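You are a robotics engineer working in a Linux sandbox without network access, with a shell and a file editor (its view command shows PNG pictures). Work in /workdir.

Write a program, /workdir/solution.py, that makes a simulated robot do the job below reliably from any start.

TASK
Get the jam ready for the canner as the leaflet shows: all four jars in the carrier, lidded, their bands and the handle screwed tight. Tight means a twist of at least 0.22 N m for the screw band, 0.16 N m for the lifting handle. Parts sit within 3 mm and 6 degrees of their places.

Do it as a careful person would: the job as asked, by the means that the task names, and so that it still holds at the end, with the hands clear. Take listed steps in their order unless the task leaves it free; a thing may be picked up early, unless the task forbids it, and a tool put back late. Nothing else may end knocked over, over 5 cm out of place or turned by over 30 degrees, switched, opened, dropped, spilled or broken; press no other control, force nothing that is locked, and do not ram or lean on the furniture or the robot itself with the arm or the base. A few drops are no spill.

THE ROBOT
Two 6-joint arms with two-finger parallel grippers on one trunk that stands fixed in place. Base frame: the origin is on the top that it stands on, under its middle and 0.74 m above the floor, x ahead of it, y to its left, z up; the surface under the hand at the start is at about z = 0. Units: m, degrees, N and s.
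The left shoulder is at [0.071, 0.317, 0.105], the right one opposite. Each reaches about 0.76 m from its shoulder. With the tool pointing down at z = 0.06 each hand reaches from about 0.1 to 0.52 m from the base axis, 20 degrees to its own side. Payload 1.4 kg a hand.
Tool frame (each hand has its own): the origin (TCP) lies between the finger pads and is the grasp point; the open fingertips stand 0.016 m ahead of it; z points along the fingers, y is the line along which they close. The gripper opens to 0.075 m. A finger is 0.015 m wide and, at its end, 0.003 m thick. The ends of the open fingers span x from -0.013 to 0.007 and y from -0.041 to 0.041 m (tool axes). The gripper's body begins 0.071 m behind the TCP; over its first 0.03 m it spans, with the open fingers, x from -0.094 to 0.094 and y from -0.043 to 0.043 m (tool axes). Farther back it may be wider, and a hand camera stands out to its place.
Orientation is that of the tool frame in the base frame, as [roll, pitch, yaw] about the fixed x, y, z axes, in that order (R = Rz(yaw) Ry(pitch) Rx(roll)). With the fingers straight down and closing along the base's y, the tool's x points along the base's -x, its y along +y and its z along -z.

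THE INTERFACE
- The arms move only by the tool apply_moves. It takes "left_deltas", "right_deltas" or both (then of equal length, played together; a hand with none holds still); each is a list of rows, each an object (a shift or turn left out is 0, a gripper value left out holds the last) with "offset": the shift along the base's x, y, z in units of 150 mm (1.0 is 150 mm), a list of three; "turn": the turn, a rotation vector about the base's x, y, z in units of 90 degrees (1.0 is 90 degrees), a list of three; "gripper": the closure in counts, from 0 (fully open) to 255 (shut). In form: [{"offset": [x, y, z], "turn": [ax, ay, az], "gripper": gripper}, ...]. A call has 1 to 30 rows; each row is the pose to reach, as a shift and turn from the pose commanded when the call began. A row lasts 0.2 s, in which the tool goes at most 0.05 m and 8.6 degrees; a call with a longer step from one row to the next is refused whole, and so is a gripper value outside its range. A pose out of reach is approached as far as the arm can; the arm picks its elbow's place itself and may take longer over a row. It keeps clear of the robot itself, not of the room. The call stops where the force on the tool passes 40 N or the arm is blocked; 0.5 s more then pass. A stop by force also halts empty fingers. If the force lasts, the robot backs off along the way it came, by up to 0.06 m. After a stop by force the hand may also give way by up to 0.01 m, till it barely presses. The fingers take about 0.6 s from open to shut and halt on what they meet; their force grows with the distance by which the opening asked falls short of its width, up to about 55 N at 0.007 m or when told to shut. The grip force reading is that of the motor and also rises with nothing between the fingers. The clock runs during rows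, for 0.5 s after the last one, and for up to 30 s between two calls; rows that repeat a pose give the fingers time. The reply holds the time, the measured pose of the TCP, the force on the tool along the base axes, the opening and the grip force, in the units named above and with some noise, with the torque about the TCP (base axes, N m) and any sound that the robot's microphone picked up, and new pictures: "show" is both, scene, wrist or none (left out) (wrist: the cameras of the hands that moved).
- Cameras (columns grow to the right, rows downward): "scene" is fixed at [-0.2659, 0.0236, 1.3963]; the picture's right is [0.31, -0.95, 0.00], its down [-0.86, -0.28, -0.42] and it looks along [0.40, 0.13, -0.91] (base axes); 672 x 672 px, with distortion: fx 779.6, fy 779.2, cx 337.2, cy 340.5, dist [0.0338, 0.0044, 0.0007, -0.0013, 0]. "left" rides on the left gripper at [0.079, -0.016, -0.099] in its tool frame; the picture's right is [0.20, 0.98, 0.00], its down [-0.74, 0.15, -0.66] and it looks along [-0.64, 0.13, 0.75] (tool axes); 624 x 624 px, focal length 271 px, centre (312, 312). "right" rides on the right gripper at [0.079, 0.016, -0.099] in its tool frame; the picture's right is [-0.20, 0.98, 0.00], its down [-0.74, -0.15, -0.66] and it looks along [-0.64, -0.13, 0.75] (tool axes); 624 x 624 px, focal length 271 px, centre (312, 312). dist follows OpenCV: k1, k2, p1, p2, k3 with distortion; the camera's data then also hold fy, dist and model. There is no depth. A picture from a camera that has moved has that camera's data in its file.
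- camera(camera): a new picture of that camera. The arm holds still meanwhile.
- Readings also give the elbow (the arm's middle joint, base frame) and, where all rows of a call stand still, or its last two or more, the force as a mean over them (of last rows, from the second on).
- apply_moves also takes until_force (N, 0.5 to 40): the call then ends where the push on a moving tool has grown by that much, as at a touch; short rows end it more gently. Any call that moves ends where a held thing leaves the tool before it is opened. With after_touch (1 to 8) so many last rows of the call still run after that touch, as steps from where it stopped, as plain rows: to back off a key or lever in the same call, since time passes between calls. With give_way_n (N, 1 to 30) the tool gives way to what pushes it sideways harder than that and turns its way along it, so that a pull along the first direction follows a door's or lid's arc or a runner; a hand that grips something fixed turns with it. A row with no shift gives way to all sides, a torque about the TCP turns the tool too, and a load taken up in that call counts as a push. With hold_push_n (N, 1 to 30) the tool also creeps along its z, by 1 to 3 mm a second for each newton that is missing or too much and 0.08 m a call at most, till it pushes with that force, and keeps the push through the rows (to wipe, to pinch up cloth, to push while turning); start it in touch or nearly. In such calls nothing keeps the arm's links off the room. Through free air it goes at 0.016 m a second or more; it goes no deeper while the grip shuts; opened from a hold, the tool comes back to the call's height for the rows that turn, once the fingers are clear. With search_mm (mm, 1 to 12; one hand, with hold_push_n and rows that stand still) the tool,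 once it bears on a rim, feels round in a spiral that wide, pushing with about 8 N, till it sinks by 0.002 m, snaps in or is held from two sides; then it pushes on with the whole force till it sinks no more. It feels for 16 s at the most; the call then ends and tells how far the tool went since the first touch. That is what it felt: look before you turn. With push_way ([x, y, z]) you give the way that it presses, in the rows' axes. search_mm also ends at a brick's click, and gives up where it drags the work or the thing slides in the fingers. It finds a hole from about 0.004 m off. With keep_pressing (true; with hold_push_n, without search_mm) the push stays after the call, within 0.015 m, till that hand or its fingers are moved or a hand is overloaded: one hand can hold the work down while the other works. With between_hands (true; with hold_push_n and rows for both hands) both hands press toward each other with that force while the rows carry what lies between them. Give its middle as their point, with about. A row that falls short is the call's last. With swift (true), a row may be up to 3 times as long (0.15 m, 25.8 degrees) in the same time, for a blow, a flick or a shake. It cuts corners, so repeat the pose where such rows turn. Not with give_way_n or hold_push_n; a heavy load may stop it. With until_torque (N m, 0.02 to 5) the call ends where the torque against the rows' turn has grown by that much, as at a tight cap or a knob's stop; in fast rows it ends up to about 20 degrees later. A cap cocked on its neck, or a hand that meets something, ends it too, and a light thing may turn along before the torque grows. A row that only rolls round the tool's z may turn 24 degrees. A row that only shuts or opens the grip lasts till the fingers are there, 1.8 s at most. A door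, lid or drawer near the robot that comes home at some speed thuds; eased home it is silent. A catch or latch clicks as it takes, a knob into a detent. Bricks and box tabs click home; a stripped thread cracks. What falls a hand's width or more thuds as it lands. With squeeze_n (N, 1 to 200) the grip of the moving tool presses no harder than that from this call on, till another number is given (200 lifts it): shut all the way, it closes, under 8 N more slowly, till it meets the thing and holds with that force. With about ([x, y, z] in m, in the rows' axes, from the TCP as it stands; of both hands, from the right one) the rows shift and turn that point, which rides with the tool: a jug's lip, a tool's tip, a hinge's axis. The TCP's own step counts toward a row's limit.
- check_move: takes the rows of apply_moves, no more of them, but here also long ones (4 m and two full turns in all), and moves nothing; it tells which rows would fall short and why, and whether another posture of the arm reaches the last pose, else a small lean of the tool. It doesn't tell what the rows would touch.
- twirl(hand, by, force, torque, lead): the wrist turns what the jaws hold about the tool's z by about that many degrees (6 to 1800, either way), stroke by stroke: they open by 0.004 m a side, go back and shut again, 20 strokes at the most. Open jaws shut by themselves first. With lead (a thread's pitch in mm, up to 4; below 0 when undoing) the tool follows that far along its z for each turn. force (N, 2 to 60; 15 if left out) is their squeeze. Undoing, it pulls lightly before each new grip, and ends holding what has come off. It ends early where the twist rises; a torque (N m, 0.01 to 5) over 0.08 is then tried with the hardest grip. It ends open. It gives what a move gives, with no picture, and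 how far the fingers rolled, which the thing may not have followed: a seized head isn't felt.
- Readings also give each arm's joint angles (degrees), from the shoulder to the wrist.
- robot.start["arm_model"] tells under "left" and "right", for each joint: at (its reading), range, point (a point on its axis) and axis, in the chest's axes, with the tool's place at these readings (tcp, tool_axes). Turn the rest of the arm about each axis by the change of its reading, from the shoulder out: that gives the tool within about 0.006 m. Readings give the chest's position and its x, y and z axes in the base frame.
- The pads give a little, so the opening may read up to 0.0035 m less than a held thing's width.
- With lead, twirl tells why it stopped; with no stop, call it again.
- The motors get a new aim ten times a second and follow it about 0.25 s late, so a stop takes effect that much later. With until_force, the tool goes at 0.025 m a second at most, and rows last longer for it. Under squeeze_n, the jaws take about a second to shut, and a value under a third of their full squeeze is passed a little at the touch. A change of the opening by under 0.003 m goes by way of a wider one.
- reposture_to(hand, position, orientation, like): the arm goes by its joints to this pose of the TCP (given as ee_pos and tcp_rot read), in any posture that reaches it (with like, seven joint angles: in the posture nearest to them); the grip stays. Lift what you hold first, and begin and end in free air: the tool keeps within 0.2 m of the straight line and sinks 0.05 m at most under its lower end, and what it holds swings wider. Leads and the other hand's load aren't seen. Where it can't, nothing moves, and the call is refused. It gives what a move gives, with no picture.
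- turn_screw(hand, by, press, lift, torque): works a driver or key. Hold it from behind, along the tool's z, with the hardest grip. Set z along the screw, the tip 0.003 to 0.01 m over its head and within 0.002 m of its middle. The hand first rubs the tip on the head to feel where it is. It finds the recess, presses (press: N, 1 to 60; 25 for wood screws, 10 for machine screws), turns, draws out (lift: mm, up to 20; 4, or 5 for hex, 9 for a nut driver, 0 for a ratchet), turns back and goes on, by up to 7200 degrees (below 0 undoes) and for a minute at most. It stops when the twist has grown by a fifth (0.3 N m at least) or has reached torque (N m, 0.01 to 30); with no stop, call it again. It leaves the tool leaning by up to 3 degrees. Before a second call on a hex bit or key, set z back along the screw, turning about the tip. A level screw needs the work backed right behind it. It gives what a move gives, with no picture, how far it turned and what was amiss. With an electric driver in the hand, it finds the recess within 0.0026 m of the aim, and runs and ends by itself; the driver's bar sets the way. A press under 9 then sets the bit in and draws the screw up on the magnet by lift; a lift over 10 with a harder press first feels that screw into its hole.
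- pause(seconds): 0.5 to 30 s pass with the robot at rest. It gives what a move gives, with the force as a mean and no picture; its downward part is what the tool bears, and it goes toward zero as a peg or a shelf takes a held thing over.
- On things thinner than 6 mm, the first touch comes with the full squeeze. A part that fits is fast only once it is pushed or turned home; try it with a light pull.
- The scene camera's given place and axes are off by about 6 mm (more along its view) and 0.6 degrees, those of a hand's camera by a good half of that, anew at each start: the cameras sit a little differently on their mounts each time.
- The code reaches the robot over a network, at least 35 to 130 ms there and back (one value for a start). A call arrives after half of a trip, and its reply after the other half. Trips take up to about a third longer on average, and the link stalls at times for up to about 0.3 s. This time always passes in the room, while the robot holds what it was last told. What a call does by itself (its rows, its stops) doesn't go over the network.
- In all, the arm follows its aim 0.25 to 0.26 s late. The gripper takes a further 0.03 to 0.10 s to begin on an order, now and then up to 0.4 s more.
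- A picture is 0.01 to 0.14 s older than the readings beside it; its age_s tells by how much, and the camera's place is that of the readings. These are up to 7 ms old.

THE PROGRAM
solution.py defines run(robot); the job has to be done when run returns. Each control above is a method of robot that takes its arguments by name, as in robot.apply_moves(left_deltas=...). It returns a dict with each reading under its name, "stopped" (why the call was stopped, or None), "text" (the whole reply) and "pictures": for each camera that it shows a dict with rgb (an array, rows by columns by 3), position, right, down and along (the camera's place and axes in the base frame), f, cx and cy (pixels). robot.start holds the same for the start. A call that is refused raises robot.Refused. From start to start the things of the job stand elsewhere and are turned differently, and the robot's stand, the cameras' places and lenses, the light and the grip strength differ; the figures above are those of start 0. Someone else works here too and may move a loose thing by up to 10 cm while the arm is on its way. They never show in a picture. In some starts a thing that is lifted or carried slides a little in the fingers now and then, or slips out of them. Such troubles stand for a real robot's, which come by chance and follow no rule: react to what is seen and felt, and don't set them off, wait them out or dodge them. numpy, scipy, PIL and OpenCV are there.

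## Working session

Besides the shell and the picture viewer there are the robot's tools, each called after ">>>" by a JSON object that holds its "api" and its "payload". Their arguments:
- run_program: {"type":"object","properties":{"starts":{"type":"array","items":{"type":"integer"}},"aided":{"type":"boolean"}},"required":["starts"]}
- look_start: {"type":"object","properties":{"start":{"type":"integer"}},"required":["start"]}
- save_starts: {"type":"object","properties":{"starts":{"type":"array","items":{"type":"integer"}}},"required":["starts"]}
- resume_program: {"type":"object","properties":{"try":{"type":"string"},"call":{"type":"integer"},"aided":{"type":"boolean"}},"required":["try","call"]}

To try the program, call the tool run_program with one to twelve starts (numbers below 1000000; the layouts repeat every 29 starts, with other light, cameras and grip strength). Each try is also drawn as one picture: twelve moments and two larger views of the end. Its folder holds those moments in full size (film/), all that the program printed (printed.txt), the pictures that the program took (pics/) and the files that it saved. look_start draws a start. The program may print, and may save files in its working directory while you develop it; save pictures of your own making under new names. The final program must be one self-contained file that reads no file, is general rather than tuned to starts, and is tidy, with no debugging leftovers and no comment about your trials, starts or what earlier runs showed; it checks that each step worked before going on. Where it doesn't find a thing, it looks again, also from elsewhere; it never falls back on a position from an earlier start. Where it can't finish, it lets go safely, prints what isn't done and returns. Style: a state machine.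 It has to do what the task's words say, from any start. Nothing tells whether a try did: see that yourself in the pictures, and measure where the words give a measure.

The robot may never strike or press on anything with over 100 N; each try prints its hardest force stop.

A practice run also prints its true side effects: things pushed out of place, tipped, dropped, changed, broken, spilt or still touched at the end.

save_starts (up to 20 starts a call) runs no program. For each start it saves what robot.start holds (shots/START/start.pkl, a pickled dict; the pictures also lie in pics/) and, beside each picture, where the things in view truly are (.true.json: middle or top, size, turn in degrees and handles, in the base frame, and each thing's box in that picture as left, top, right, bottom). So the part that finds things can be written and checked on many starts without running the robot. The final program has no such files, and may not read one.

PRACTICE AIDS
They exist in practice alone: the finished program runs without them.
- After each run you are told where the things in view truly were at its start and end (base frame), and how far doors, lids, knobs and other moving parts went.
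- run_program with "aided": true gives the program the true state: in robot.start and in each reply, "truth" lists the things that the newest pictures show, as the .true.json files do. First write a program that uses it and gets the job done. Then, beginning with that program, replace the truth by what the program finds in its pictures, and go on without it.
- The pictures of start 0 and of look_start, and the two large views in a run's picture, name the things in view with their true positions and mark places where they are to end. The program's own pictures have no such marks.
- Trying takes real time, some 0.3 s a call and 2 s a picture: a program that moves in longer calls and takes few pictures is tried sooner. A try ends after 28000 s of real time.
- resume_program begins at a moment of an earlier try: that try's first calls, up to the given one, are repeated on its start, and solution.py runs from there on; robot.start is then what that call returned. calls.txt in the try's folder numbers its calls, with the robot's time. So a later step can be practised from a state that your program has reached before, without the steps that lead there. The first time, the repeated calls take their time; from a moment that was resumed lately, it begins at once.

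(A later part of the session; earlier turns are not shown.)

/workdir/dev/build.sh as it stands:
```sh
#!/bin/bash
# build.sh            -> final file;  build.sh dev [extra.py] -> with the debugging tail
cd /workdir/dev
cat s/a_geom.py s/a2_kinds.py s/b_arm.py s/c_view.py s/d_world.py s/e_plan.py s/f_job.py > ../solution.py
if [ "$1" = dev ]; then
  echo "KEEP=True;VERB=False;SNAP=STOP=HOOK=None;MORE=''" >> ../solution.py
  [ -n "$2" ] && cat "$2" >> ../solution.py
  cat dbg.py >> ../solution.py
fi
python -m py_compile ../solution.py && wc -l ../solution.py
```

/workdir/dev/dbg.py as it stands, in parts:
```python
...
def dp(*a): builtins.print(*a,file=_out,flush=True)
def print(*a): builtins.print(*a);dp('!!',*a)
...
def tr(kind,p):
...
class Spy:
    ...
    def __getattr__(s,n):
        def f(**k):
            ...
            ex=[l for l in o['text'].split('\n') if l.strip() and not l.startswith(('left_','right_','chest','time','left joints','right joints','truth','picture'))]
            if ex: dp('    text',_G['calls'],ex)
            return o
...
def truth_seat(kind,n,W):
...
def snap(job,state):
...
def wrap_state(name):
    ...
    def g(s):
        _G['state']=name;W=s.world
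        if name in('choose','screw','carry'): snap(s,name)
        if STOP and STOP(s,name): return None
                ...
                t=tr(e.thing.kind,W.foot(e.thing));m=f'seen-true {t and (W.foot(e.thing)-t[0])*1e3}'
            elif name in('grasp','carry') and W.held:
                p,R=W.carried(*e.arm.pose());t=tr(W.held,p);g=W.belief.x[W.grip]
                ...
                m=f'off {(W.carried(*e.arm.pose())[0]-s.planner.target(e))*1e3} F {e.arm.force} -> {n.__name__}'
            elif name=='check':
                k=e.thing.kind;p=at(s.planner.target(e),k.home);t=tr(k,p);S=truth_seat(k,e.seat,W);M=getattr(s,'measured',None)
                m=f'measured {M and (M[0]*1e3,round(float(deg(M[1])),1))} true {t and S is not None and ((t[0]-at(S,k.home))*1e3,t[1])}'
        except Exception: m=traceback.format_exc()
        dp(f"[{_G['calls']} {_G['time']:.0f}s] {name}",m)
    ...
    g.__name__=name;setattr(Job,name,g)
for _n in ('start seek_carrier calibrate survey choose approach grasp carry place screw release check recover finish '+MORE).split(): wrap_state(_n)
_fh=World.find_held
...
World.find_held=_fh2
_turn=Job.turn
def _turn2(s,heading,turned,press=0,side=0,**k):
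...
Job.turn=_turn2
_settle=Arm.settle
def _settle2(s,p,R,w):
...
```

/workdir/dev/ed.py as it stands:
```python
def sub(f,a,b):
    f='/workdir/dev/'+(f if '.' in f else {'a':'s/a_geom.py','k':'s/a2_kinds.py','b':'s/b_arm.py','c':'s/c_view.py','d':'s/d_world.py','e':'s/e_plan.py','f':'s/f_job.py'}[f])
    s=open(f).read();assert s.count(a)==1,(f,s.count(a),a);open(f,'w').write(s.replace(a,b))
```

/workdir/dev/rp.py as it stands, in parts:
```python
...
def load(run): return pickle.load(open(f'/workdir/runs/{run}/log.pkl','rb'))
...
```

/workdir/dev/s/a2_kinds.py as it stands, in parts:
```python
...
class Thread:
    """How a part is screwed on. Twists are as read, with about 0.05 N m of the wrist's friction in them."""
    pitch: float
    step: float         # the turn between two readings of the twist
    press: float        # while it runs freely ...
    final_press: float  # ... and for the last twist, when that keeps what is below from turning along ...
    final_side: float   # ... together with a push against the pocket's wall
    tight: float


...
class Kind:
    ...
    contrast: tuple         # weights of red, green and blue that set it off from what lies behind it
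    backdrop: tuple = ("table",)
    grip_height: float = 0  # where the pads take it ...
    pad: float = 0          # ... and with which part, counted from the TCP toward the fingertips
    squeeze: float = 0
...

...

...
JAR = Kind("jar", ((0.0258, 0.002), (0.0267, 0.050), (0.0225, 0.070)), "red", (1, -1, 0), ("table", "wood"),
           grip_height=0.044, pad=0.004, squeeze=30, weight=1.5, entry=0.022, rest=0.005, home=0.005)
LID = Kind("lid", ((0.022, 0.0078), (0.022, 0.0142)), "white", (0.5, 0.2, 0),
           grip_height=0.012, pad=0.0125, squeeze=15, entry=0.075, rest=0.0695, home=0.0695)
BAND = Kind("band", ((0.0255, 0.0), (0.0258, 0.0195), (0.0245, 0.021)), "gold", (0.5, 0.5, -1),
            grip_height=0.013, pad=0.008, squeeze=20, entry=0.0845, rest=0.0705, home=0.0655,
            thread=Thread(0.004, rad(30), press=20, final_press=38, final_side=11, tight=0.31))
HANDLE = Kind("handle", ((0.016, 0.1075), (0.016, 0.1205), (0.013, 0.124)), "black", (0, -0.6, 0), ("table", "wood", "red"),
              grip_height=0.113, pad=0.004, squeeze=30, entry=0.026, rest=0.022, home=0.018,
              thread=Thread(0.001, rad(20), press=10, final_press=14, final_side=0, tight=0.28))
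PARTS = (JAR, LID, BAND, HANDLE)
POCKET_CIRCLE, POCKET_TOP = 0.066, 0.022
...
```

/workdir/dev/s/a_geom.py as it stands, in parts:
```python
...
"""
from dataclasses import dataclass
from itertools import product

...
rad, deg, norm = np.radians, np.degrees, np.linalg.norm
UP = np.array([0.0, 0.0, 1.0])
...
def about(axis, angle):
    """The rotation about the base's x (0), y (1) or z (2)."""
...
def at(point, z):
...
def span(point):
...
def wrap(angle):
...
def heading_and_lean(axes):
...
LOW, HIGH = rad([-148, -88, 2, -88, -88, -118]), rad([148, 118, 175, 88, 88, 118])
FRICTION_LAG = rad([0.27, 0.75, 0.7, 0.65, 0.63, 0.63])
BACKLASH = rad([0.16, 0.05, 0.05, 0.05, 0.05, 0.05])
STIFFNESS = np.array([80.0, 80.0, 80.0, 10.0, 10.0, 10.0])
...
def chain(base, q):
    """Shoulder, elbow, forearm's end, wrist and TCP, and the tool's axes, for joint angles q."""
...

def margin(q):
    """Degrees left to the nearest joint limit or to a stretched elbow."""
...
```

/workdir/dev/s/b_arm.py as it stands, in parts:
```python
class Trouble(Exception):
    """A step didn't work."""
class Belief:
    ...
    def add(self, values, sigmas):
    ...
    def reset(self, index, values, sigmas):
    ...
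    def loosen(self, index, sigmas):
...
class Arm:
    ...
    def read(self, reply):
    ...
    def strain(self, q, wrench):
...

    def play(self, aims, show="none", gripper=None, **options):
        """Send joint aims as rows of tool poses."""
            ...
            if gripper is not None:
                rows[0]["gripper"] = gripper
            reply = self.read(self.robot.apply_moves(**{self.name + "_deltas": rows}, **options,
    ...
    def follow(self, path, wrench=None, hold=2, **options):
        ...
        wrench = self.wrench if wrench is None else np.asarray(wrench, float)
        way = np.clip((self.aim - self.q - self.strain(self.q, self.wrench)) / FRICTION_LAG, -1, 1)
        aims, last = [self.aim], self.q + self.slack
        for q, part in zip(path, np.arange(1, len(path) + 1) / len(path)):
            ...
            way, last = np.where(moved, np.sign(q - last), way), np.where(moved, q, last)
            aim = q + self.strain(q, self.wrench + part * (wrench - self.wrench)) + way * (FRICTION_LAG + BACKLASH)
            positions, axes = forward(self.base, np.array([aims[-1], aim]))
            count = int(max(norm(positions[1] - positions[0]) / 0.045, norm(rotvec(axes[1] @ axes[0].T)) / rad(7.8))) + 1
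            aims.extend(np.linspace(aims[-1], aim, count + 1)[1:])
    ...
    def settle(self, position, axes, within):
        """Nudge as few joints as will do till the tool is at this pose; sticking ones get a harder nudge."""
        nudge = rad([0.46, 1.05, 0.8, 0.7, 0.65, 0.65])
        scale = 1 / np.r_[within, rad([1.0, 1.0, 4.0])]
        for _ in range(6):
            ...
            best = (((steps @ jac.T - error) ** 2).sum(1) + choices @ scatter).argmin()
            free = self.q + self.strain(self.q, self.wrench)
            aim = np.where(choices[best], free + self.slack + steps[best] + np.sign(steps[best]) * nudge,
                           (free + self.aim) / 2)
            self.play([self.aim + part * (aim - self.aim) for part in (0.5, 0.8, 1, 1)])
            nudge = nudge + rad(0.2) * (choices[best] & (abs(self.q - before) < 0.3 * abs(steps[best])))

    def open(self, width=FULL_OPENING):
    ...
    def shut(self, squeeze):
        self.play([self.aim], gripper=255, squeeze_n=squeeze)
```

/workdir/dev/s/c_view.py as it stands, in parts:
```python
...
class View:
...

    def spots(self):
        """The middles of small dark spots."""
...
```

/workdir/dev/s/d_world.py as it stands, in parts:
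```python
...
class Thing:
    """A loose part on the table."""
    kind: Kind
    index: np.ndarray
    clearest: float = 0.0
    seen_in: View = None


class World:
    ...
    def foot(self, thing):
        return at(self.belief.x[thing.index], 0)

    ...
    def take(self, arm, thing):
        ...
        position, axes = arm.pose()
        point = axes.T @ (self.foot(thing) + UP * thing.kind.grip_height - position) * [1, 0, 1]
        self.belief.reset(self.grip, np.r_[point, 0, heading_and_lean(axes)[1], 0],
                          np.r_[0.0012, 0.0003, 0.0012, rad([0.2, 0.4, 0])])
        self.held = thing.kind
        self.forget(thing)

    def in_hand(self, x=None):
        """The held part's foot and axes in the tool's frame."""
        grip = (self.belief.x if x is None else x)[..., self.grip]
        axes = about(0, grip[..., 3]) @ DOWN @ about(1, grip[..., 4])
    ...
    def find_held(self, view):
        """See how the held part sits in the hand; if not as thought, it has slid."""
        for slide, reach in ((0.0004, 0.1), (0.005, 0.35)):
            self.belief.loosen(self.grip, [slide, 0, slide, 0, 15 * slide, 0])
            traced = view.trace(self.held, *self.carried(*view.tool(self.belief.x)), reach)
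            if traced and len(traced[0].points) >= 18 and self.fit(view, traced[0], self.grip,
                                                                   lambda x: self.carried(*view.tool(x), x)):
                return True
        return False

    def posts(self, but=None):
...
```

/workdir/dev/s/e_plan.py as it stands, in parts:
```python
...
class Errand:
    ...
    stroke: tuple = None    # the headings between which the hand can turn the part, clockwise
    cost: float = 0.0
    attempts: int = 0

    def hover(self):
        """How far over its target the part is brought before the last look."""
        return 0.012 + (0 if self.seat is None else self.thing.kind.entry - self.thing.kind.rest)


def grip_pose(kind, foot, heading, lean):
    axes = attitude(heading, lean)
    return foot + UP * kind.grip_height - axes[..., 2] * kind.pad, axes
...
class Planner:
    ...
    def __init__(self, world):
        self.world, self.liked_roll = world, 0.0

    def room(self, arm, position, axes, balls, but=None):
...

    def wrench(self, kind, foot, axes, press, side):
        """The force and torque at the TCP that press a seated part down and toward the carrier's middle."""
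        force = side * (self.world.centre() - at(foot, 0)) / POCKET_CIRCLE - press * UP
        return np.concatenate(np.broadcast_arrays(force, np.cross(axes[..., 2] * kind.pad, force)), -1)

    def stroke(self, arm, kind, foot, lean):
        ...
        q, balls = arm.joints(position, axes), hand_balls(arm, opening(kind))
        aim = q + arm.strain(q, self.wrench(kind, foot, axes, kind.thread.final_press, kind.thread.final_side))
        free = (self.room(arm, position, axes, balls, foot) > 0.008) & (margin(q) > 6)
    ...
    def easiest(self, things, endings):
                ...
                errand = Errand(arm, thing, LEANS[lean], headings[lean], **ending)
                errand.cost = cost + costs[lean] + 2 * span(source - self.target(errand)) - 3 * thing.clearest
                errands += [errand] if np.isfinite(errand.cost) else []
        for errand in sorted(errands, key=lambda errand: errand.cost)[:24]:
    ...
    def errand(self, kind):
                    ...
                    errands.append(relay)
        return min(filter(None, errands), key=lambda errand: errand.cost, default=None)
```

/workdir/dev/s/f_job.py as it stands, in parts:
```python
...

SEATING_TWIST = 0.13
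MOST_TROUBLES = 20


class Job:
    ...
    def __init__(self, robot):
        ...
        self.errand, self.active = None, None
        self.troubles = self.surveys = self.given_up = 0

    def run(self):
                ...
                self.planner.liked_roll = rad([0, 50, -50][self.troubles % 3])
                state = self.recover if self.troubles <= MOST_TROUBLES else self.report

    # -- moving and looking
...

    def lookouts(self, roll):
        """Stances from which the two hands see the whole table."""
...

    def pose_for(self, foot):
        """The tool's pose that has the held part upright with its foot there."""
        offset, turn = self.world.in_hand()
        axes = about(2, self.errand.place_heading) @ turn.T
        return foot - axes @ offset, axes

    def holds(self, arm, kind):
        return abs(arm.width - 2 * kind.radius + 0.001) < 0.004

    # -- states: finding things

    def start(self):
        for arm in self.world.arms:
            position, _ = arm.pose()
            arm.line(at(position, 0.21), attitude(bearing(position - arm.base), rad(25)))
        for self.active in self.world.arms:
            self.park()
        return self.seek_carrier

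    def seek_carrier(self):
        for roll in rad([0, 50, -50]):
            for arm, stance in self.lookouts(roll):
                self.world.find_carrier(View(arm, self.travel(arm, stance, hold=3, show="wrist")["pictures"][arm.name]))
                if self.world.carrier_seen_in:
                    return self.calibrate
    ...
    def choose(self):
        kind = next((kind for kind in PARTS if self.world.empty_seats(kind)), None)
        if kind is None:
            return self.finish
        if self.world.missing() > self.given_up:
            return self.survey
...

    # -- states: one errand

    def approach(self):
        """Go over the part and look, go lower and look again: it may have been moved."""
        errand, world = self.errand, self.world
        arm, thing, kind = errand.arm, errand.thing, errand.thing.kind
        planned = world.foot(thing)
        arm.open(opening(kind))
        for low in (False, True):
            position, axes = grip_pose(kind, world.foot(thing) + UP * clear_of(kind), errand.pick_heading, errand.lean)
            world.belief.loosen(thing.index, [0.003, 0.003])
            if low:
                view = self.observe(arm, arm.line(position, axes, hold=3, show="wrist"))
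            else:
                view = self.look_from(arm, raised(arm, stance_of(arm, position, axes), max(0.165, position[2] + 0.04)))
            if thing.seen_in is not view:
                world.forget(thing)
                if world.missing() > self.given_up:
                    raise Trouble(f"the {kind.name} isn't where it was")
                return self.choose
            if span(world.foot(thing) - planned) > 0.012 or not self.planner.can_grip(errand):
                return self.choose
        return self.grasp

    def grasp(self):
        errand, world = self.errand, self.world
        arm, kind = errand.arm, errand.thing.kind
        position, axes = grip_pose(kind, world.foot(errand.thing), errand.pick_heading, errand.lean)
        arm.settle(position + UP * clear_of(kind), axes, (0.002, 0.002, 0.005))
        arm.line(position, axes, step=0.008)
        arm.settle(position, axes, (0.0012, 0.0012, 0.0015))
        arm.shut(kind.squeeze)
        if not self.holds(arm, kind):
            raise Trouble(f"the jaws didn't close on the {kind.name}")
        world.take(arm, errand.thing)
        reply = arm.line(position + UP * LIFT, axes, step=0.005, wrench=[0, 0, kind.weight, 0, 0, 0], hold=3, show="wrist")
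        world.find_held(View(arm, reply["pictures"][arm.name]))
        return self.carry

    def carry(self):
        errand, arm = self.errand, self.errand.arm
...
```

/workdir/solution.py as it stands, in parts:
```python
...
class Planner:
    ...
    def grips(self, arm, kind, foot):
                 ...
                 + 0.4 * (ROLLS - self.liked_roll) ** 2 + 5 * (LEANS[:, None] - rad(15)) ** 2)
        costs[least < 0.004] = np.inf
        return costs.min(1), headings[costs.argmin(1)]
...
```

```bash
cd /workdir/dev; cp -r s s_023; cat > /tmp/edit1.py <<'EOF'
import sys; sys.path.insert(0,'/workdir/dev')
from ed import sub
sub('a','from dataclasses import dataclass\n','from collections import Counter\nfrom dataclasses import dataclass, field, replace\n')
sub('a','FRICTION_LAG = rad([0.27, 0.75, 0.7, 0.65, 0.63, 0.63])\n','')
sub('a','''def margin(q):''','''def friction_lag(base, q, way):
    """How far each joint trails an aim that goes that way; the shoulder lifts the harder the farther the arm is out."""
    _, elbow, _, wrist, _ = chain(base, q)[0]
    lifting = max(0.75 + 3.5 * (span(wrist - base) + span(elbow - base) / 2 - 0.3), 0.4)
    return rad([0.27, lifting if way[1] < 0 else 0.66, 0.7, 0.65, 0.63, 0.63])


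def margin(q):''')
sub('k','''    pitch: float
    step: float         # the turn between two readings of the twist
    press: float        # while it runs freely ...
    final_press: float  # ... and for the last twist, when that keeps what is below from turning along ...
    final_side: float   # ... together with a push against the pocket's wall
    tight: float
''','''    pitch: float
    free_run: float     # the turn that ends shortly before it seats
    press: float        # while it runs freely ...
    firm_press: float   # ... and for the last twist, when that keeps what is below from turning along
    side: float         # the share of the firm press that is added as a push against the pocket's wall
    tight: float
''')
sub('k','home=0.0655','home=0.065')
sub('k','Thread(0.004, rad(30), press=20, final_press=38, final_side=11, tight=0.31)','Thread(0.004, rad(410), press=20, firm_press=34, side=0.31, tight=0.29)')
sub('k','Thread(0.001, rad(20), press=10, final_press=14, final_side=0, tight=0.28)','Thread(0.001, rad(1300), press=10, firm_press=14, side=0, tight=0.24)')
sub('b','''                rows[0]["gripper"] = gripper''','''                rows[-1]["gripper"] = gripper''')
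sub('b','''        way = np.clip((self.aim - self.q - self.strain(self.q, self.wrench)) / FRICTION_LAG, -1, 1)
''','''        lead = self.aim - self.neutral()
        way = np.clip(lead / friction_lag(self.base, self.q, lead), -1, 1)
''')
sub('b','''            aim = q + self.strain(q, self.wrench + part * (wrench - self.wrench)) + way * (FRICTION_LAG + BACKLASH)
''','''            aim = q + self.strain(q, self.wrench + part * (wrench - self.wrench))
            aim += way * (friction_lag(self.base, q, way) + BACKLASH)
''')
sub('b','''    def play(self, aims''','''    def neutral(self):
        """The aim that keeps up the wrench and urges no joint on."""
        return self.q + self.strain(self.q, self.wrench)

    def play(self, aims''')
sub('b','''        nudge = rad([0.46, 1.05, 0.8, 0.7, 0.65, 0.65])
''','''        extra = rad([0.19, 0.2, 0.1, 0.05, 0.02, 0.02])
''')
sub('b','''            free = self.q + self.strain(self.q, self.wrench)
            aim = np.where(choices[best], free + self.slack + steps[best] + np.sign(steps[best]) * nudge,
                           (free + self.aim) / 2)
            self.play([self.aim + part * (aim - self.aim) for part in (0.5, 0.8, 1, 1)])
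            nudge = nudge + rad(0.2) * (choices[best] & (abs(self.q - before) < 0.3 * abs(steps[best])))
''','''            chosen, step = choices[best], steps[best] * choices[best]
            goal = self.neutral() + chosen * self.slack + step
            nudge = goal + np.sign(step) * (friction_lag(self.base, self.q, step) + extra)
            self.play([self.aim + part * (nudge - self.aim) for part in (0.5, 0.8, 1, 1, 1, 1)] + [goal])
            extra = extra + rad(0.2) * (abs(self.q - before) < 0.3 * abs(step))
''')
sub('b','''        self.play([self.aim], gripper=255, squeeze_n=squeeze)''','''        self.play([self.neutral()] * 2, gripper=255, squeeze_n=squeeze)''')
sub('d','''    clearest: float = 0.0
    seen_in: View = None
''','''    level: float = 0.0
    clearest: float = 0.0
    seen_in: View = None
''')
sub('d','''    """A loose part on the table."""''','''    """A loose part that stands at this level."""''')
sub('d','''        return at(self.belief.x[thing.index], 0)''','''        return at(self.belief.x[thing.index], thing.level)''')
sub('d','''        point = axes.T @ (self.foot(thing) + UP * thing.kind.grip_height - position) * [1, 0, 1]
        self.belief.reset(self.grip, np.r_[point, 0, heading_and_lean(axes)[1], 0],
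                          np.r_[0.0012, 0.0003, 0.0012, rad([0.2, 0.4, 0])])
        self.held = thing.kind
        self.forget(thing)
''','''        point = axes.T @ (self.foot(thing) + UP * thing.kind.grip_height - position) * [1, 0, 1]
        self.hold(thing.kind, point, heading_and_lean(axes)[1])
        self.forget(thing)

    def hold(self, kind, point, lean):
        """A part is upright between jaws of that lean, with its gripped middle at this point in tool axes."""
        self.belief.reset(self.grip, np.r_[point, 0, lean, 0], np.r_[0.0012, 0.0003, 0.0012, rad([0.6, 0.6, 0])])
        self.held = kind
''')
sub('d','''        for slide, reach in ((0.0004, 0.1), (0.005, 0.35)):
            self.belief.loosen(self.grip, [slide, 0, slide, 0, 15 * slide, 0])
            traced = view.trace(self.held, *self.carried(*view.tool(self.belief.x)), reach)
            if traced and len(traced[0].points) >= 18 and self.fit(view, traced[0], self.grip,
                                                                   lambda x: self.carried(*view.tool(x), x)):
                return True
        return False
''','''        def pose(x):
            return self.carried(*view.tool(x), x)

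        for slide, reach in ((0.0004, 0.1), (0.005, 0.35)):
            self.belief.loosen(self.grip, [slide, 0, slide, 0, 15 * slide, 0])
            traced = view.trace(self.held, *pose(self.belief.x), reach)
            found = bool(traced) and len(traced[0].points) >= 12 and self.fit(view, traced[0], self.grip, pose)
            if self.held is HANDLE:
                collar = view.collar(*pose(self.belief.x))
                found = bool(collar) and self.fit(view, collar, self.grip, pose)
            if found:
                return True
        return False
''')
sub('c','''    def spots(self):''','''    def shows(self, kind, foot):
        """Whether the colour of this kind is where a thing standing there would have it."""
        return self.share(self.colours[kind.colour], foot + UP * kind.grip_height, kind.radius) > kind.cover

    def spots(self):''')
sub('k','''    backdrop: tuple = ("table",)
''','''    backdrop: tuple = ("table",)
    cover: float = 0        # the least share of its top that shows its colour
''')
sub('k','''           grip_height=0.044,''','''           cover=0.35, grip_height=0.044,''')
sub('k','''           grip_height=0.012,''','''           cover=0.65, grip_height=0.012,''')
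sub('k','''            grip_height=0.013,''','''            cover=0.25, grip_height=0.013,''')
sub('k','''              grip_height=0.113,''','''              cover=0.4, grip_height=0.113,''')
sub('e','''    cost: float = 0.0
    attempts: int = 0

    def hover(self):''','''    cost: float = 0.0
    attempts: int = 0
    turned: float = 0.0     # how far the part has been screwed on
    fast: bool = False      # whether its thread has caught
    twists: list = field(default_factory=list)

    def stroke_left(self):
        return self.place_heading - self.stroke[1]

    def hover(self):''')
sub('e','''        self.world, self.liked_roll = world, 0.0
''','''        self.world, self.liked_roll, self.setbacks = world, 0.0, Counter()
''')
sub('e','''    def wrench(self, kind, foot, axes, press, side):
        """The force and torque at the TCP that press a seated part down and toward the carrier's middle."""
        force = side * (self.world.centre() - at(foot, 0)) / POCKET_CIRCLE - press * UP
''','''    def wrench(self, kind, foot, axes, press, side):
        """The force and torque at the TCP that press a seated part down and, by a share, toward the carrier's middle."""
        force = press * (side * (self.world.centre() - at(foot, 0)) / POCKET_CIRCLE - UP)
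''')
sub('e','kind.thread.final_press, kind.thread.final_side','1.1 * kind.thread.firm_press, kind.thread.side')
sub('e','''                errand.cost = cost + costs[lean] + 2 * span(source - self.target(errand)) - 3 * thing.clearest
''','''                errand.cost = (cost + costs[lean] + 2 * span(source - self.target(errand)) - 3 * thing.clearest
                               + self.setbacks[thing.kind, arm, errand.lean])
''')
sub('e','''        return min(filter(None, errands), key=lambda errand: errand.cost, default=None)
''','''        return min(filter(None, errands), key=lambda errand: errand.cost, default=None)

    def redirect(self, errand, to_seat):
        """The errand with a new ending for the part in the hand: on a seat again, or else on the table."""
        arm, kind = errand.arm, errand.thing.kind
        ways = self.seatings(arm, kind) if to_seat else []
        if not any(LEANS[lean] == errand.lean for _, lean, _ in ways):
            spots = self.free_spots([arm]) + ([] if errand.thing.level else [self.world.foot(errand.thing)])
            ways = [way for spot in spots if spot is not errand.spot for way in self.settings(arm, kind, spot)]
        endings = [ending for _, lean, ending in sorted(ways, key=lambda way: way[0]) if LEANS[lean] == errand.lean]
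        if not endings:
            return errand
        ending = endings[0 if "seat" in endings[0] else errand.attempts % len(endings)]
        return replace(errand, **{"seat": None, "spot": None, "stroke": None, "turned": 0.0, **ending})
''')
sub('e',' if spot is not errand.spot for way',' for way')
EOF
python /tmp/edit1.py
python - <<'EOF'
s=open('/workdir/dev/s/f_job.py').read()
head=s[:s.index('    # -- states: one errand')]
head=head.replace('''SEATING_TWIST = 0.13
MOST_TROUBLES = 20
''','''MOST_ATTEMPTS, MOST_TROUBLES, MOST_ERRANDS = 4, 30, 70
''')
head=head.replace('''        self.troubles = self.surveys = self.given_up = 0
''','''        self.troubles = self.errands = self.surveys = self.given_up = 0
''')
head=head.replace('''                state = self.recover if self.troubles <= MOST_TROUBLES else self.report
''','''                state = self.recover if self.troubles < MOST_TROUBLES + 2 * MOST_ATTEMPTS else self.report
''')
head=head.replace('''    def lookouts(self, roll):''','''    def rise(self, arm, height, **options):
        """Go straight up by that much, or as far as the arm reaches, and look."""
        stance = stance_of(arm, *arm.pose())
        return self.observe(arm, arm.line(*pose_of(arm, raised(arm, stance, stance[2] + height)), hold=3, show="wrist", **options))

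    def lookouts(self, roll):''')
head=head.replace('''    def pose_for(self, foot):
        """The tool's pose that has the held part upright with its foot there."""
        offset, turn = self.world.in_hand()
        axes = about(2, self.errand.place_heading) @ turn.T
        return foot - axes @ offset, axes
''','''    def pose_for(self, foot, turned=0.0):
        """The tool's pose that has the held part upright with its foot there, and turned on clockwise by that much."""
        offset, turn = self.world.in_hand()
        axes = about(2, self.errand.place_heading - turned) @ turn.T
        return foot - axes @ offset, axes
''')
head=head.replace('''        return abs(arm.width - 2 * kind.radius + 0.001) < 0.004
''','''        return abs(arm.width - 2 * kind.radius + 0.001) < 0.004

    def shut_on(self, arm, kind, squeeze):
        arm.shut(squeeze)
        if not self.holds(arm, kind):
            raise Trouble(f"the jaws didn't close on the {kind.name}")

    def turn(self, angle, press=0.0, side=0.0, pace=rad(5)):
        """Turn the hand about the seated part's axis and press; a clockwise turn screws the part on."""
        errand, arm, kind = self.errand, self.errand.arm, self.errand.thing.kind
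        angles = np.linspace(0, angle, int(abs(angle) / pace) + 2 if angle else 6)[1:]
        turned = errand.turned + np.maximum(angles, 0)
        feet = at(self.planner.target(errand), np.maximum(kind.rest - kind.thread.pitch * turned / rad(360), kind.home))
        positions, axes = self.pose_for(feet, angles)
        errand.place_heading, errand.turned = errand.place_heading - angle, turned[-1]
        arm.follow(arm.joints(positions, axes), self.planner.wrench(kind, feet[-1], axes[-1], press, side), hold=0)
''')
head=head.replace('''        if kind is None:
            return self.finish
''','''        self.errand, self.errands = None, self.errands + 1
        if kind is None or self.troubles >= MOST_TROUBLES or self.errands > MOST_ERRANDS:
            return self.finish
''')
tail='''    # -- states: one errand

    def approach(self):
        """Go over the part and look, go lower and look again: it may have been moved."""
        errand, world = self.errand, self.world
        arm, thing, kind = errand.arm, errand.thing, errand.thing.kind
        planned = world.foot(thing)
        arm.open(opening(kind))
        for low in (False, True):
            position, axes = grip_pose(kind, world.foot(thing) + UP * clear_of(kind), errand.pick_heading, errand.lean)
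            world.belief.loosen(thing.index, [0.003, 0.003])
            if low:
                view = self.observe(arm, arm.line(position, axes, hold=3, show="wrist"))
            else:
                view = self.look_from(arm, raised(arm, stance_of(arm, position, axes), max(0.165, position[2] + 0.04)))
            if thing.seen_in is not view:
                world.forget(thing)
                if world.missing() > self.given_up:
                    raise Trouble(f"the {kind.name} isn't where it was")
                return self.choose
            if span(world.foot(thing) - planned) > 0.012 or not self.planner.can_grip(errand):
                return self.choose
        return self.grasp

    def grasp(self):
        errand, world = self.errand, self.world
        arm, kind = errand.arm, errand.thing.kind
        position, axes = grip_pose(kind, world.foot(errand.thing), errand.pick_heading, errand.lean)
        arm.settle(position + UP * clear_of(kind), axes, (0.002, 0.002, 0.005))
        arm.line(position, axes, step=0.008)
        arm.settle(position, axes, (0.0012, 0.0012, 0.0015))
        self.shut_on(arm, kind, kind.squeeze)
        world.take(arm, errand.thing)
        return self.regrip if errand.fast else self.lift

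    def lift(self):
        arm, kind = self.errand.arm, self.world.held
        self.world.find_held(self.rise(arm, LIFT, step=0.005, wrench=[0, 0, kind.weight, 0, 0, 0]))
        return self.carry

    def carry(self):
        errand, arm = self.errand, self.errand.arm
        view = self.look_from(arm, stance_of(arm, *self.pose_for(self.planner.target(errand) + UP * errand.hover())))
        if not self.holds(arm, self.world.held):
            raise Trouble(f"the {self.world.held.name} has left the hand")
        self.world.find_held(view)
        return self.place

    def place(self):
        """Set the part down with a light press; its height tells whether it has gone in."""
        errand, world = self.errand, self.world
        arm, kind, target = errand.arm, world.held, self.planner.target(errand)
        above = self.pose_for(target + UP * (errand.hover() - 0.007))
        arm.line(*above, step=0.004)
        arm.settle(*above, (0.0007, 0.0007, 0.003) if errand.spot is None else (0.003,) * 3)
        arm.line(*self.pose_for(target + UP * (errand.hover() - 0.013)), step=0.003, hold=0)
        arm.line(*self.pose_for(target - UP * 0.001), step=0.003, rows=3, wrench=[0, 0, -3, 0, 0, 0])
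        short = world.carried(*arm.pose())[0][2] - target[2]
        if errand.spot is None and short > max(0.0025, (kind.entry - kind.rest) / 4):
            raise Trouble(f"the {kind.name} doesn't go in")
        return self.engage if errand.stroke else self.release

    def engage(self):
        """Turn the part back on its thread to where the stroke begins, and grip it hard."""
        errand = self.errand
        self.turn(min(errand.place_heading - errand.stroke[0], 0), press=3)
        self.shut_on(errand.arm, errand.thing.kind, 200)
        return self.screw

    def screw(self):
        """One stroke of the free run."""
        errand, thread = self.errand, self.errand.thing.kind.thread
        self.turn(0, thread.press)
        self.turn(min(errand.stroke_left(), thread.free_run - errand.turned), thread.press)
        if errand.stroke_left() > rad(15):
            return self.tighten
        self.turn(0)
        return self.tug if errand.thing.kind is HANDLE and not errand.fast else self.regrip

    def tug(self):
        """The handle would topple if let go before its thread has caught: try it with a light pull."""
        arm = self.errand.arm
        position, axes = arm.pose()
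        arm.line(position + UP * 0.007, axes, step=0.003)
        if arm.pose()[0][2] > position[2] + 0.004:
            raise Trouble("the handle's thread hasn't caught")
        self.turn(0)
        return self.regrip

    def regrip(self):
        """Open, go back to where the stroke begins and grip again."""
        errand, arm, kind = self.errand, self.errand.arm, self.errand.thing.kind
        errand.fast = True
        arm.open(opening(kind))
        self.world.hold(kind, UP * kind.pad, errand.lean)
        self.turn(min(errand.place_heading - errand.stroke[0], 0), pace=rad(7))
        self.shut_on(arm, kind, 200)
        return self.screw if errand.turned < kind.thread.free_run - rad(20) else self.tighten

    def tighten(self):
        """Go on in short steps, with the press kept just under the robot's force limit, till the twist stays high."""
        errand, arm, kind = self.errand, self.errand.arm, self.errand.thing.kind
        press = wanted = kind.thread.firm_press - errand.attempts
        self.turn(0, press, kind.thread.side)
        while errand.stroke_left() > rad(5):
            self.turn(min(rad(10), errand.stroke_left()), press, kind.thread.side, pace=rad(3.5))
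            errand.twists.append(arm.moment[2])
            if sum(errand.twists[-3:]) / 3 >= kind.thread.tight:
                self.turn(0)
                return self.release
            press = min(press + np.clip(0.6 * (wanted - norm(arm.force)), -4, 2), 1.3 * wanted)
        self.turn(0)
        if errand.turned > kind.thread.free_run + rad(600):
            errand.attempts = MOST_ATTEMPTS
            raise Trouble(f"the {kind.name} doesn't get tight")
        return self.regrip

    def release(self):
        arm = self.errand.arm
        arm.line(*arm.pose(), rows=2, wrench=np.zeros(6))
        arm.open(opening(self.world.held))
        self.world.held = None
        return self.check

    def check(self):
        """Draw the hand up and see that the part sits straight on its seat; in doubt, look from other sides too."""
        errand, arm, kind = self.errand, self.errand.arm, self.errand.thing.kind
        view, there = self.rise(arm, clear_of(kind) + 0.015, step=0.01), False
        if errand.seat is None:
            return self.choose
        for roll in (None, 50, -50):
            if roll:
                view = self.look_from(arm, self.planner.lookout(arm, self.planner.target(errand), rad(roll)))
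            foot = at(self.planner.target(errand), kind.home)
            if view.shows(kind, foot):
                there, (shift, tilt) = True, kind is not JAR and view.measure(kind, foot) or (np.zeros(3), 0)
                if norm(shift) < 0.004 and tilt < rad(6):
                    self.world.seated[kind].add(errand.seat)
                    return self.choose
        print(f"The {kind.name} {'sits crooked' if there else 'is not'} on its seat.")
        if not there:
            return self.choose
        return self.refit if errand.attempts < MOST_ATTEMPTS else self.finish

    # -- states: when something is amiss, and the end

    def refit(self):
        """Go back to a part that sits crooked, to place it anew or to screw it on further."""
        errand, arm, kind = self.errand, self.errand.arm, self.errand.thing.kind
        foot = at(self.planner.target(errand), kind.home)
        errand.thing = Thing(kind, self.world.belief.add(foot[:2], [0.002, 0.002]), level=kind.home)
        errand.pick_heading, errand.twists = errand.place_heading, []
        errand.attempts += 1
        self.travel(arm, stance_of(arm, *grip_pose(kind, foot + UP * clear_of(kind), errand.pick_heading, errand.lean)))
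        return self.grasp

    def recover(self):
        """After a trouble: screw on, or try again with the part in the hand, or put it down, or look for it."""
        errand, world = self.errand, self.world
        if errand is None or self.active is not errand.arm:
            if self.active:
                self.rise(self.active, 0.02)
            return self.finish if self.troubles >= MOST_TROUBLES else self.choose if world.dots_seen_in else self.seek_carrier
        arm, kind = errand.arm, errand.thing.kind
        errand.attempts += 1
        self.planner.setbacks[kind, arm, errand.lean] += 1
        hopeful = errand.attempts < MOST_ATTEMPTS and self.troubles < MOST_TROUBLES
        if world.held and errand.fast:
            errand.place_heading = errand.place_heading + wrap(heading_and_lean(arm.pose()[1])[0] - errand.place_heading)
            if hopeful:
                return self.regrip
        elif world.held and self.holds(arm, kind):
            world.find_held(self.rise(arm, errand.hover(), step=0.005, wrench=[0, 0, kind.weight, 0, 0, 0]))
            self.errand = self.planner.redirect(errand, to_seat=hopeful and errand.seat is not None)
            return self.carry
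        arm.wrench, world.held, self.errand = np.zeros(6), None, None
        arm.open(max(opening(kind), arm.width))
        below = at(arm.pose()[0], 0)
        self.rise(arm, clear_of(kind) + 0.015, step=0.01)
        if errand.fast:
            return self.finish
        self.look_from(arm, self.planner.lookout(arm, below, self.planner.liked_roll))
        return self.choose

    def finish(self):
        self.errand = None
        if self.active:
            self.park()
        return self.report

    def report(self):
        left = [f"{len(self.world.empty_seats(kind))} {kind.name}(s)" for kind in PARTS if self.world.empty_seats(kind)]
        print("Not in place: " + ", ".join(left) if left else "The jam is ready for the canner.")


def run(robot):
    Job(robot).run()
'''
open('/workdir/dev/s/f_job.py','w').write(head+tail+'\n\n')
EOF
sed -n 1,135p s/f_job.py
```

```text
# ---------------------------------------------------------------- the job

MOST_ATTEMPTS, MOST_TROUBLES, MOST_ERRANDS = 4, 30, 70


class Job:
    """The state machine: each state is a method that returns the next one."""

    def __init__(self, robot):
        self.robot, self.world = robot, World(robot)
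        self.planner = Planner(self.world)
        self.errand, self.active = None, None
        self.troubles = self.errands = self.surveys = self.given_up = 0

    def run(self):
        state = self.start
        while state:
            try:
                state = state()
            except (Trouble, self.robot.Refused) as trouble:
                print(f"{state.__name__}: {trouble}")
                self.troubles += 1
                self.planner.liked_roll = rad([0, 50, -50][self.troubles % 3])
                state = self.recover if self.troubles < MOST_TROUBLES + 2 * MOST_ATTEMPTS else self.report

    # -- moving and looking

    def travel(self, arm, stance, **options):
        """Go to a stance by a clear route; the other arm makes way first."""
        world = self.world
        if self.active not in (None, arm):
            self.park()
        self.active = arm
        way = self.planner.route(arm, stance_of(arm, *arm.pose()), stance, world.held and (world.held, *world.in_hand()))
        if way is None:
            raise Trouble(f"no clear route for the {arm.name} arm")
        world.belief.loosen(arm.errors[6:9], [0.0004] * 3)
        return arm.follow(arm.joints(*way), **options)

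    def park(self):
        self.travel(self.active, np.array([0.25, rad(65) * self.active.side, 0.24, 0, rad(25)]))
        self.active = None

    def observe(self, arm, reply):
        view = View(arm, reply["pictures"][arm.name])
        self.world.find_carrier(view)
        if self.world.carrier_seen_in and not self.world.held:
            self.world.map_table(view)
        return view

    def look_from(self, arm, stance):
        return self.observe(arm, self.travel(arm, stance, hold=3, show="wrist"))

    def rise(self, arm, height, **options):
        """Go straight up by that much, or as far as the arm reaches, and look."""
        stance = stance_of(arm, *arm.pose())
        return self.observe(arm, arm.line(*pose_of(arm, raised(arm, stance, stance[2] + height)), hold=3, show="wrist", **options))

    def lookouts(self, roll):
        """Stances from which the two hands see the whole table."""
        for arm in sorted(self.world.arms, key=lambda arm: arm is not self.active):
            for radius, angle in ((0.2, -60), (0.55, -45), (0.55, 0), (0.2, 0), (0.2, 60), (0.55, 45)):
                yield arm, self.planner.lookout(arm, arm.base + polar(radius, rad(angle) * arm.side), roll, height=0.25)

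    def pose_for(self, foot, turned=0.0):
        """The tool's pose that has the held part upright with its foot there, and turned on clockwise by that much."""
        offset, turn = self.world.in_hand()
        axes = about(2, self.errand.place_heading - turned) @ turn.T
        return foot - axes @ offset, axes

    def holds(self, arm, kind):
        return abs(arm.width - 2 * kind.radius + 0.001) < 0.004

    def shut_on(self, arm, kind, squeeze):
        arm.shut(squeeze)
        if not self.holds(arm, kind):
            raise Trouble(f"the jaws didn't close on the {kind.name}")

    def turn(self, angle, press=0.0, side=0.0, pace=rad(5)):
        """Turn the hand about the seated part's axis and press; a clockwise turn screws the part on."""
        errand, arm, kind = self.errand, self.errand.arm, self.errand.thing.kind
        angles = np.linspace(0, angle, int(abs(angle) / pace) + 2 if angle else 6)[1:]
        turned = errand.turned + np.maximum(angles, 0)
        feet = at(self.planner.target(errand), np.maximum(kind.rest - kind.thread.pitch * turned / rad(360), kind.home))
        positions, axes = self.pose_for(feet, angles)
        errand.place_heading, errand.turned = errand.place_heading - angle, turned[-1]
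        arm.follow(arm.joints(positions, axes), self.planner.wrench(kind, feet[-1], axes[-1], press, side), hold=0)

    # -- states: finding things

    def start(self):
        for arm in self.world.arms:
            position, _ = arm.pose()
            arm.line(at(position, 0.21), attitude(bearing(position - arm.base), rad(25)))
        for self.active in self.world.arms:
            self.park()
        return self.seek_carrier

    def seek_carrier(self):
        for roll in rad([0, 50, -50]):
            for arm, stance in self.lookouts(roll):
                self.world.find_carrier(View(arm, self.travel(arm, stance, hold=3, show="wrist")["pictures"][arm.name]))
                if self.world.carrier_seen_in:
                    return self.calibrate
        print("The carrier is nowhere to be seen.")
        return self.finish

    def calibrate(self):
        """Each hand looks at the carrier from several sides, which shows the errors of its arm."""
        for arm in sorted(self.world.arms, key=lambda arm: span(self.world.centre() - arm.base)):
            for roll, lean in ((0, None), (65, None), (0, rad(34)), (-65, None), (0, rad(9))):
                reply = self.travel(arm, self.planner.lookout(arm, self.world.centre(), rad(roll), lean), hold=3, show="wrist")
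                self.world.find_carrier(View(arm, reply["pictures"][arm.name]))
        if not self.world.dots_seen_in:
            raise Trouble("the carrier's dots weren't made out")
        return self.survey

    def survey(self):
        """Look the table over; while parts are missing, again from other sides."""
        for roll in rad([0, 55, -55]):
            for arm, stance in self.lookouts(roll):
                self.look_from(arm, stance)
                if self.surveys and not self.world.missing():
                    return self.choose
            self.surveys += 1
            self.world.find_leaflet()
            if not self.world.missing():
                break
        self.given_up = self.world.missing()
        return self.choose

    def choose(self):
        kind = next((kind for kind in PARTS if self.world.empty_seats(kind)), None)
        self.errand, self.errands = None, self.errands + 1
        if kind is None or self.troubles >= MOST_TROUBLES or self.errands > MOST_ERRANDS:
```

```bash
cd /workdir/dev; cat > /tmp/edit2.py <<'EOF'
import sys; sys.path.insert(0,'/workdir/dev')
from ed import sub
sub('f','''        return self.regrip if errand.fast else self.lift''','''        return self.regrip if errand.turned else self.lift''')
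sub('f','''        return self.tug if errand.thing.kind is HANDLE and not errand.fast else self.regrip
''','''        return self.tug
''')
sub('f','''        arm = self.errand.arm
        position, axes = arm.pose()
        arm.line(position + UP * 0.007, axes, step=0.003)
        if arm.pose()[0][2] > position[2] + 0.004:
            raise Trouble("the handle's thread hasn't caught")
        self.turn(0)
        return self.regrip
''','''        errand, arm = self.errand, self.errand.arm
        if errand.thing.kind is HANDLE and not errand.caught:
            position, axes = arm.pose()
            arm.line(position + UP * 0.007, axes, step=0.003)
            if arm.pose()[0][2] > position[2] + 0.004:
                errand.turned = 0.0
                raise Trouble("the handle's thread hasn't caught")
            errand.caught = True
            self.turn(0)
        return self.regrip
''')
sub('f','''        errand.fast = True
''','')
sub('f','''        if world.held and errand.fast:''','''        if world.held and errand.turned:''')
sub('f','''            if hopeful:
                return self.regrip''','''            if hopeful:
                return self.tug''')
sub('f','''        if errand.fast:
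            return self.finish''','''        if errand.turned:
            return self.finish''')
sub('e','''    fast: bool = False      # whether its thread has caught''','''    caught: bool = False    # whether a pull has shown that its thread holds''')
sub('e','"stroke": None, "turned": 0.0, **ending','"stroke": None, **ending')
sub('e','costs[least < 0.004] = np.inf','costs[(least < 0.004) | (spare < 4.3)] = np.inf')
sub('f','''            if view.shows(kind, foot):
                there, (shift, tilt) = True, kind is not JAR and view.measure(kind, foot) or (np.zeros(3), 0)
                if norm(shift) < 0.004 and tilt < rad(6):
                    self.world.seated[kind].add(errand.seat)
                    return self.choose
''','''            if view.shows(kind, foot):
                there = True
                if kind is JAR or not view.crooked(kind, foot):
                    self.world.seated[kind].add(errand.seat)
                    return self.choose
''')
sub('c','''    def shows(self''','''    def crooked(self, kind, foot):
        measured = self.measure(kind, foot)
        return measured is not None and (norm(measured[0]) > 0.004 or measured[1] > rad(6))

    def shows(self''')

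d='dbg.py'
sub(d,"if name in('choose','screw','carry'): snap(s,name)","if name in('choose','engage','carry','tighten'): snap(s,name)")
sub(d,"elif name in('grasp','carry') and W.held:","elif name in('lift','carry') and W.held:")
sub(d,"""            elif name=='check':
                k=e.thing.kind;p=at(s.planner.target(e),k.home);t=tr(k,p);S=truth_seat(k,e.seat,W);M=getattr(s,'measured',None)
                m=f'measured {M and (M[0]*1e3,round(float(deg(M[1])),1))} true {t and S is not None and ((t[0]-at(S,k.home))*1e3,t[1])}'
""","""            elif name=='check' and e.seat is not None:
                k=e.thing.kind;p=at(s.planner.target(e),k.home);t=tr(k,p);S=truth_seat(k,e.seat,W);M=_G.pop('M',None)
                m=f'share {_G.pop("sh",None)} measured {M and (M[0]*1e3,round(float(deg(M[1])),1))} true {t and S is not None and ((t[0]-at(S,k.home))*1e3,t[1])} {yaws(s)}'
            elif name in('screw','regrip','tighten','engage'):
                m=f'turned {deg(e.turned):.0f} w {e.arm.width} '+' '.join(_G.pop('tw',[]))
            elif name=='tug': m=f'{_G.pop("ln",None)}'
            elif name=='recover': m=f'-> {n.__name__}'
""")
sub(d,"""grasp carry place screw release check recover finish""","""grasp lift carry place engage screw tug regrip tighten release check refit recover finish""")
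s=open('/workdir/dev/dbg.py').read()
i=s.index('_turn=Job.turn');j=s.index('_settle=Arm.settle')
s=s[:i]+'''def yaws(s):
    e=s.errand;k=e.thing.kind
    if not k.thread: return ''
    p=s.planner.target(e);a=tr(k,p);b=tr(JAR if k is BAND else CARRIER,p)
    return f'yaw {a and a[2]} below {b and b[2]} diff {a and b and (a[2]-b[2])%360}'
_turn=Job.turn
def _turn2(s,angle,press=0,side=0,**k):
    a=s.errand.arm;K=s.errand.thing.kind
    if YAWS and _G['state']=='tighten' and not press and 'truth' in _G['last']:
        s.robot.camera(camera=a.name);_G.setdefault('tw',[]).append(yaws(s))
    _turn(s,angle,press,side,**k)
    if press>5:
        off=(s.world.carried(*a.pose())[0]-s.planner.target(s.errand))*1e3
        _G.setdefault('tw',[]).append(f'[{deg(s.errand.turned):.0f} N{press:.0f} F{norm(a.force):.0f}/{span(a.force):.0f} M{a.moment[2]:.2f} z{off[2]:.1f}]')
Job.turn=_turn2
_me=View.measure
def _me2(s,k,f): _G['M']=_me(s,k,f);return _G['M']
View.measure=_me2
_sh=View.shows
def _sh2(s,k,f): _G['sh']=round(float(s.share(s.colours[k.colour],f+UP*k.grip_height,k.radius)),2);return _sh(s,k,f)
View.shows=_sh2
_ln=Arm.line
def _ln2(s,p,R,*a,**k):
    z=s.pose()[0][2];r=_ln(s,p,R,*a,**k)
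    if _G['state']=='tug': _G['ln']=(round((s.pose()[0][2]-z)*1e3,1),s.force)
    return r
Arm.line=_ln2
'''+s[j:]
s=s.replace("if ex: dp(","if ex and not (len(ex)==1 and ex[0].startswith('stops so far')): dp(")
open('/workdir/dev/dbg.py','w').write(s)
sub('build.sh','KEEP=True;VERB=False','KEEP=True;YAWS=VERB=False')
EOF
python /tmp/edit2.py; echo "VERB=True;YAWS=True" > x.py; ./build.sh dev x.py; python - <<'EOF'
import pickle,numpy as np
L,V=pickle.load(open('/workdir/runs/023_start0/log.pkl','rb'))
for n,k,o in L[-4:]: print(n,o['text'][:900].split('truth')[0],'\n')
EOF
python -m pyflakes ../solution.py 2>/dev/null | head; cat pl1.py; df -h /workdir | tail -1
```

```text
1503 ../solution.py
apply_moves time: 894.9
left_ee_pos: [0.4161, 0.2491, 0.0877]
left_tcp_rot: [-179.6, 29.2, 113.5]
left_ft_force: [-1.2, -0.2, 17.9]
left_moment: [-0.16, -0.1, 0.16]
left_grip_width: 0.0502
left_finger_force: 55.0
left_joint angles: [1.9, 11.8, 0.0, 100.5, 54.6, 63.6, -61.6]
left_elbow: [0.134, 0.298, 0.363]
right_ee_pos: [0.1691, -0.5204, 0.2419]
right_tcp_rot: [176.7, 23.7, 111.7]
right_ft_force: [0.2, 0.4, 0.1]
right_moment: [0.0, -0.02, -0.01]
right_grip_width: 0.0619
right_finger_force: 0.0
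right_joint angles: [-65.6, -12.0, 0.0, 88.4, 79.8, 87.8, 2.5]
right_elbow: [0.0448, -0.268, 0.3629]
left joints allow a turn about the tool's z of: [50.0, -190.0]
chest position: [-0.0, 0.0001, 0.1052]
chest axes: [[1.0, 0.0, 0.0003], [0.0, 1.0, 0.0001], [-0.0003, -0.0001, 1.0]] 

apply_moves time: 896.5
left_ee_pos: [0.4108, 0.2431, 0.0812]
left_tcp_rot: [-177.9, 29.6, 112.3]
left_ft_force: [4.9, 6.6, 31.4]
left_moment: [0.18, -0.07, 0.11]
left_grip_width: 0.0502
left_finger_force: 54.7
left_joint angles: [2.4, 12.4, 0.0, 101.1, 55.2, 62.4, -63.1]
left_elbow: [0.137, 0.2972, 0.3628]
right_ee_pos: [0.1691, -0.5204, 0.2419]
right_tcp_rot: [176.7, 23.7, 111.7]
right_ft_force: [0.8, -0.4, 0.3]
right_moment: [-0.05, 0.01, -0.01]
right_grip_width: 0.0619
right_finger_force: 0.0
right_joint angles: [-65.6, -12.0, 0.0, 88.4, 79.8, 87.8, 2.5]
right_elbow: [0.0448, -0.268, 0.3629]
left joints allow a turn about the tool's z of: [50.0, -190.0]
chest position: [-0.0, 0.0001, 0.1052]
chest axes: [[1.0, 0.0, 0.0004], [0.0, 1.0, 0.0002], [-0.0004, -0.0002, 1.0]] 

apply_moves time: 898.3
left_ee_pos: [0.4178, 0.2442, 0.0898]
left_tcp_rot: [179.4, 30.2, 102.0]
left_ft_force: [0.6, 1.3, 5.0]
left_moment: [-0.09, 0.01, -0.01]
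left_grip_width: 0.0502
left_finger_force: 54.4
left_joint angles: [1.9, 14.4, 0.0, 96.6, 60.4, 61.0, -73.7]
left_elbow: [0.146, 0.297, 0.3609]
right_ee_pos: [0.1689, -0.5206, 0.2419]
right_tcp_rot: [176.7, 23.7, 111.7]
right_ft_force: [0.2, 0.8, -1.2]
right_moment: [-0.05, 0.03, 0.0]
right_grip_width: 0.0619
right_finger_force: 0.0
right_joint angles: [-65.6, -12.0, 0.0, 88.4, 79.8, 87.8, 2.5]
right_elbow: [0.046, -0.2681, 0.363]
left joints allow a turn about the tool's z of: [40.0, -200.0]
chest position: [-0.0, 0.0001, 0.1052]
chest axes: [[1.0, -0.0001, 0.0001], [0.0001, 1.0, 0.0], [-0.0001, 0.0, 1.0]]
stops so far: 1, the hardest at 40 N
stopped in row 4 (left hand): the force on the tool passed its limit at 40 N (the readings are fro 

reposture_to time: 899.2
left_ee_pos: [0.4184, 0.2447, 0.0905]
left_tcp_rot: [179.3, 30.2, 102.0]
left_ft_force: [-0.9, -0.4, 0.7]
left_moment: [-0.06, 0.02, -0.02]
left_grip_width: 0.0502
left_finger_force: 54.8
left_joint angles: [1.8, 14.3, 0.0, 96.6, 60.4, 61.0, -73.7]
left_elbow: [0.1449, 0.297, 0.361]
right_ee_pos: [0.1689, -0.5205, 0.2419]
right_tcp_rot: [176.7, 23.7, 111.7]
right_ft_force: [-0.4, -0.6, -0.3]
right_moment: [-0.04, 0.02, 0.0]
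right_grip_width: 0.0619
right_finger_force: 0.0
right_joint angles: [-65.6, -12.0, 0.0, 88.4, 79.8, 87.8, 2.5]
right_elbow: [0.046, -0.2681, 0.363]
chest position: [-0.0, 0.0001, 0.1052]
chest axes: [[1.0, 0.0, 0.0], [0.0, 1.0, 0.0], [0.0, 0.0, 1.0]]
stops so far: 1, the hardest at 40 N 

# planner check on all layouts (truth as map)
exec(open('lib.py').read())
import ds,pickle,sys,time,types,glob
from lay import layout
st=ds.load(0)[0];extra={s%29:ds.load(s)[2] for s in ds.STARTS}
def world_of(k):
    T=extra.get(k) or layout(k);W=World(types.SimpleNamespace(start=st));W.bare[:]=(abs(GRID[...,1])<.7)&(GRID[...,0]<.75)
    for t in T:
        kd=TN.get(t['name']);c=np.array(t['centre'])
        if kd is CARRIER: W.belief.x[W.carrier]=[*c[:2],rad(t['yaw'])]
        elif kd: W.loose.append(Thing(kd,W.belief.add(c[:2],[0,0]),1))
        elif t['name']=='leaflet':
            a=rad(t['yaw']+90);W.leaflet=(at(c,0)-polar(.093,a),a);W.bare&=((GRID-W.leaflet[0])@about(2,a))[...,0]<0
        else: W.bare&=span(GRID-c)>.05
    return W
if __name__=='__main__':
  for k in map(int,sys.argv[1].split(',')) if len(sys.argv)>1 else range(29):
    W=world_of(k);P=Planner(W);out='';t0=time.time();n0=len(W.loose)
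    for kind in PARTS:
        while W.empty_seats(kind) and len(out)<400:
            if not W.parts(kind): out+=' (unknown)';W.seated[kind].add(W.empty_seats(kind)[0]);continue
            e=P.errand(kind)
            if e is None: out+=f' FAIL {kind.name} {[W.foot(t)[:2] for t in W.parts(kind)]}';W.seated[kind]=set(range(4 if kind is not HANDLE else 1));W.loose=[t for t in W.loose if t.kind is not kind];break
            out+=f" {kind.name[0] if e.seat is not None else '>'}{e.arm.name[0].upper()}{deg(e.lean):.0f}"+(f'/{deg(e.stroke[0]-e.stroke[1]):.0f}' if e.stroke else '')
            if e.seat is None: W.belief.x[e.thing.index]=e.spot[:2]
            else: W.loose.remove(e.thing);W.seated[kind].add(e.seat)
    print(k,n0,out,'%.0fs'%(time.time()-t0),flush=True)
/dev/vda        252G  3.1G   79G   4% /
```

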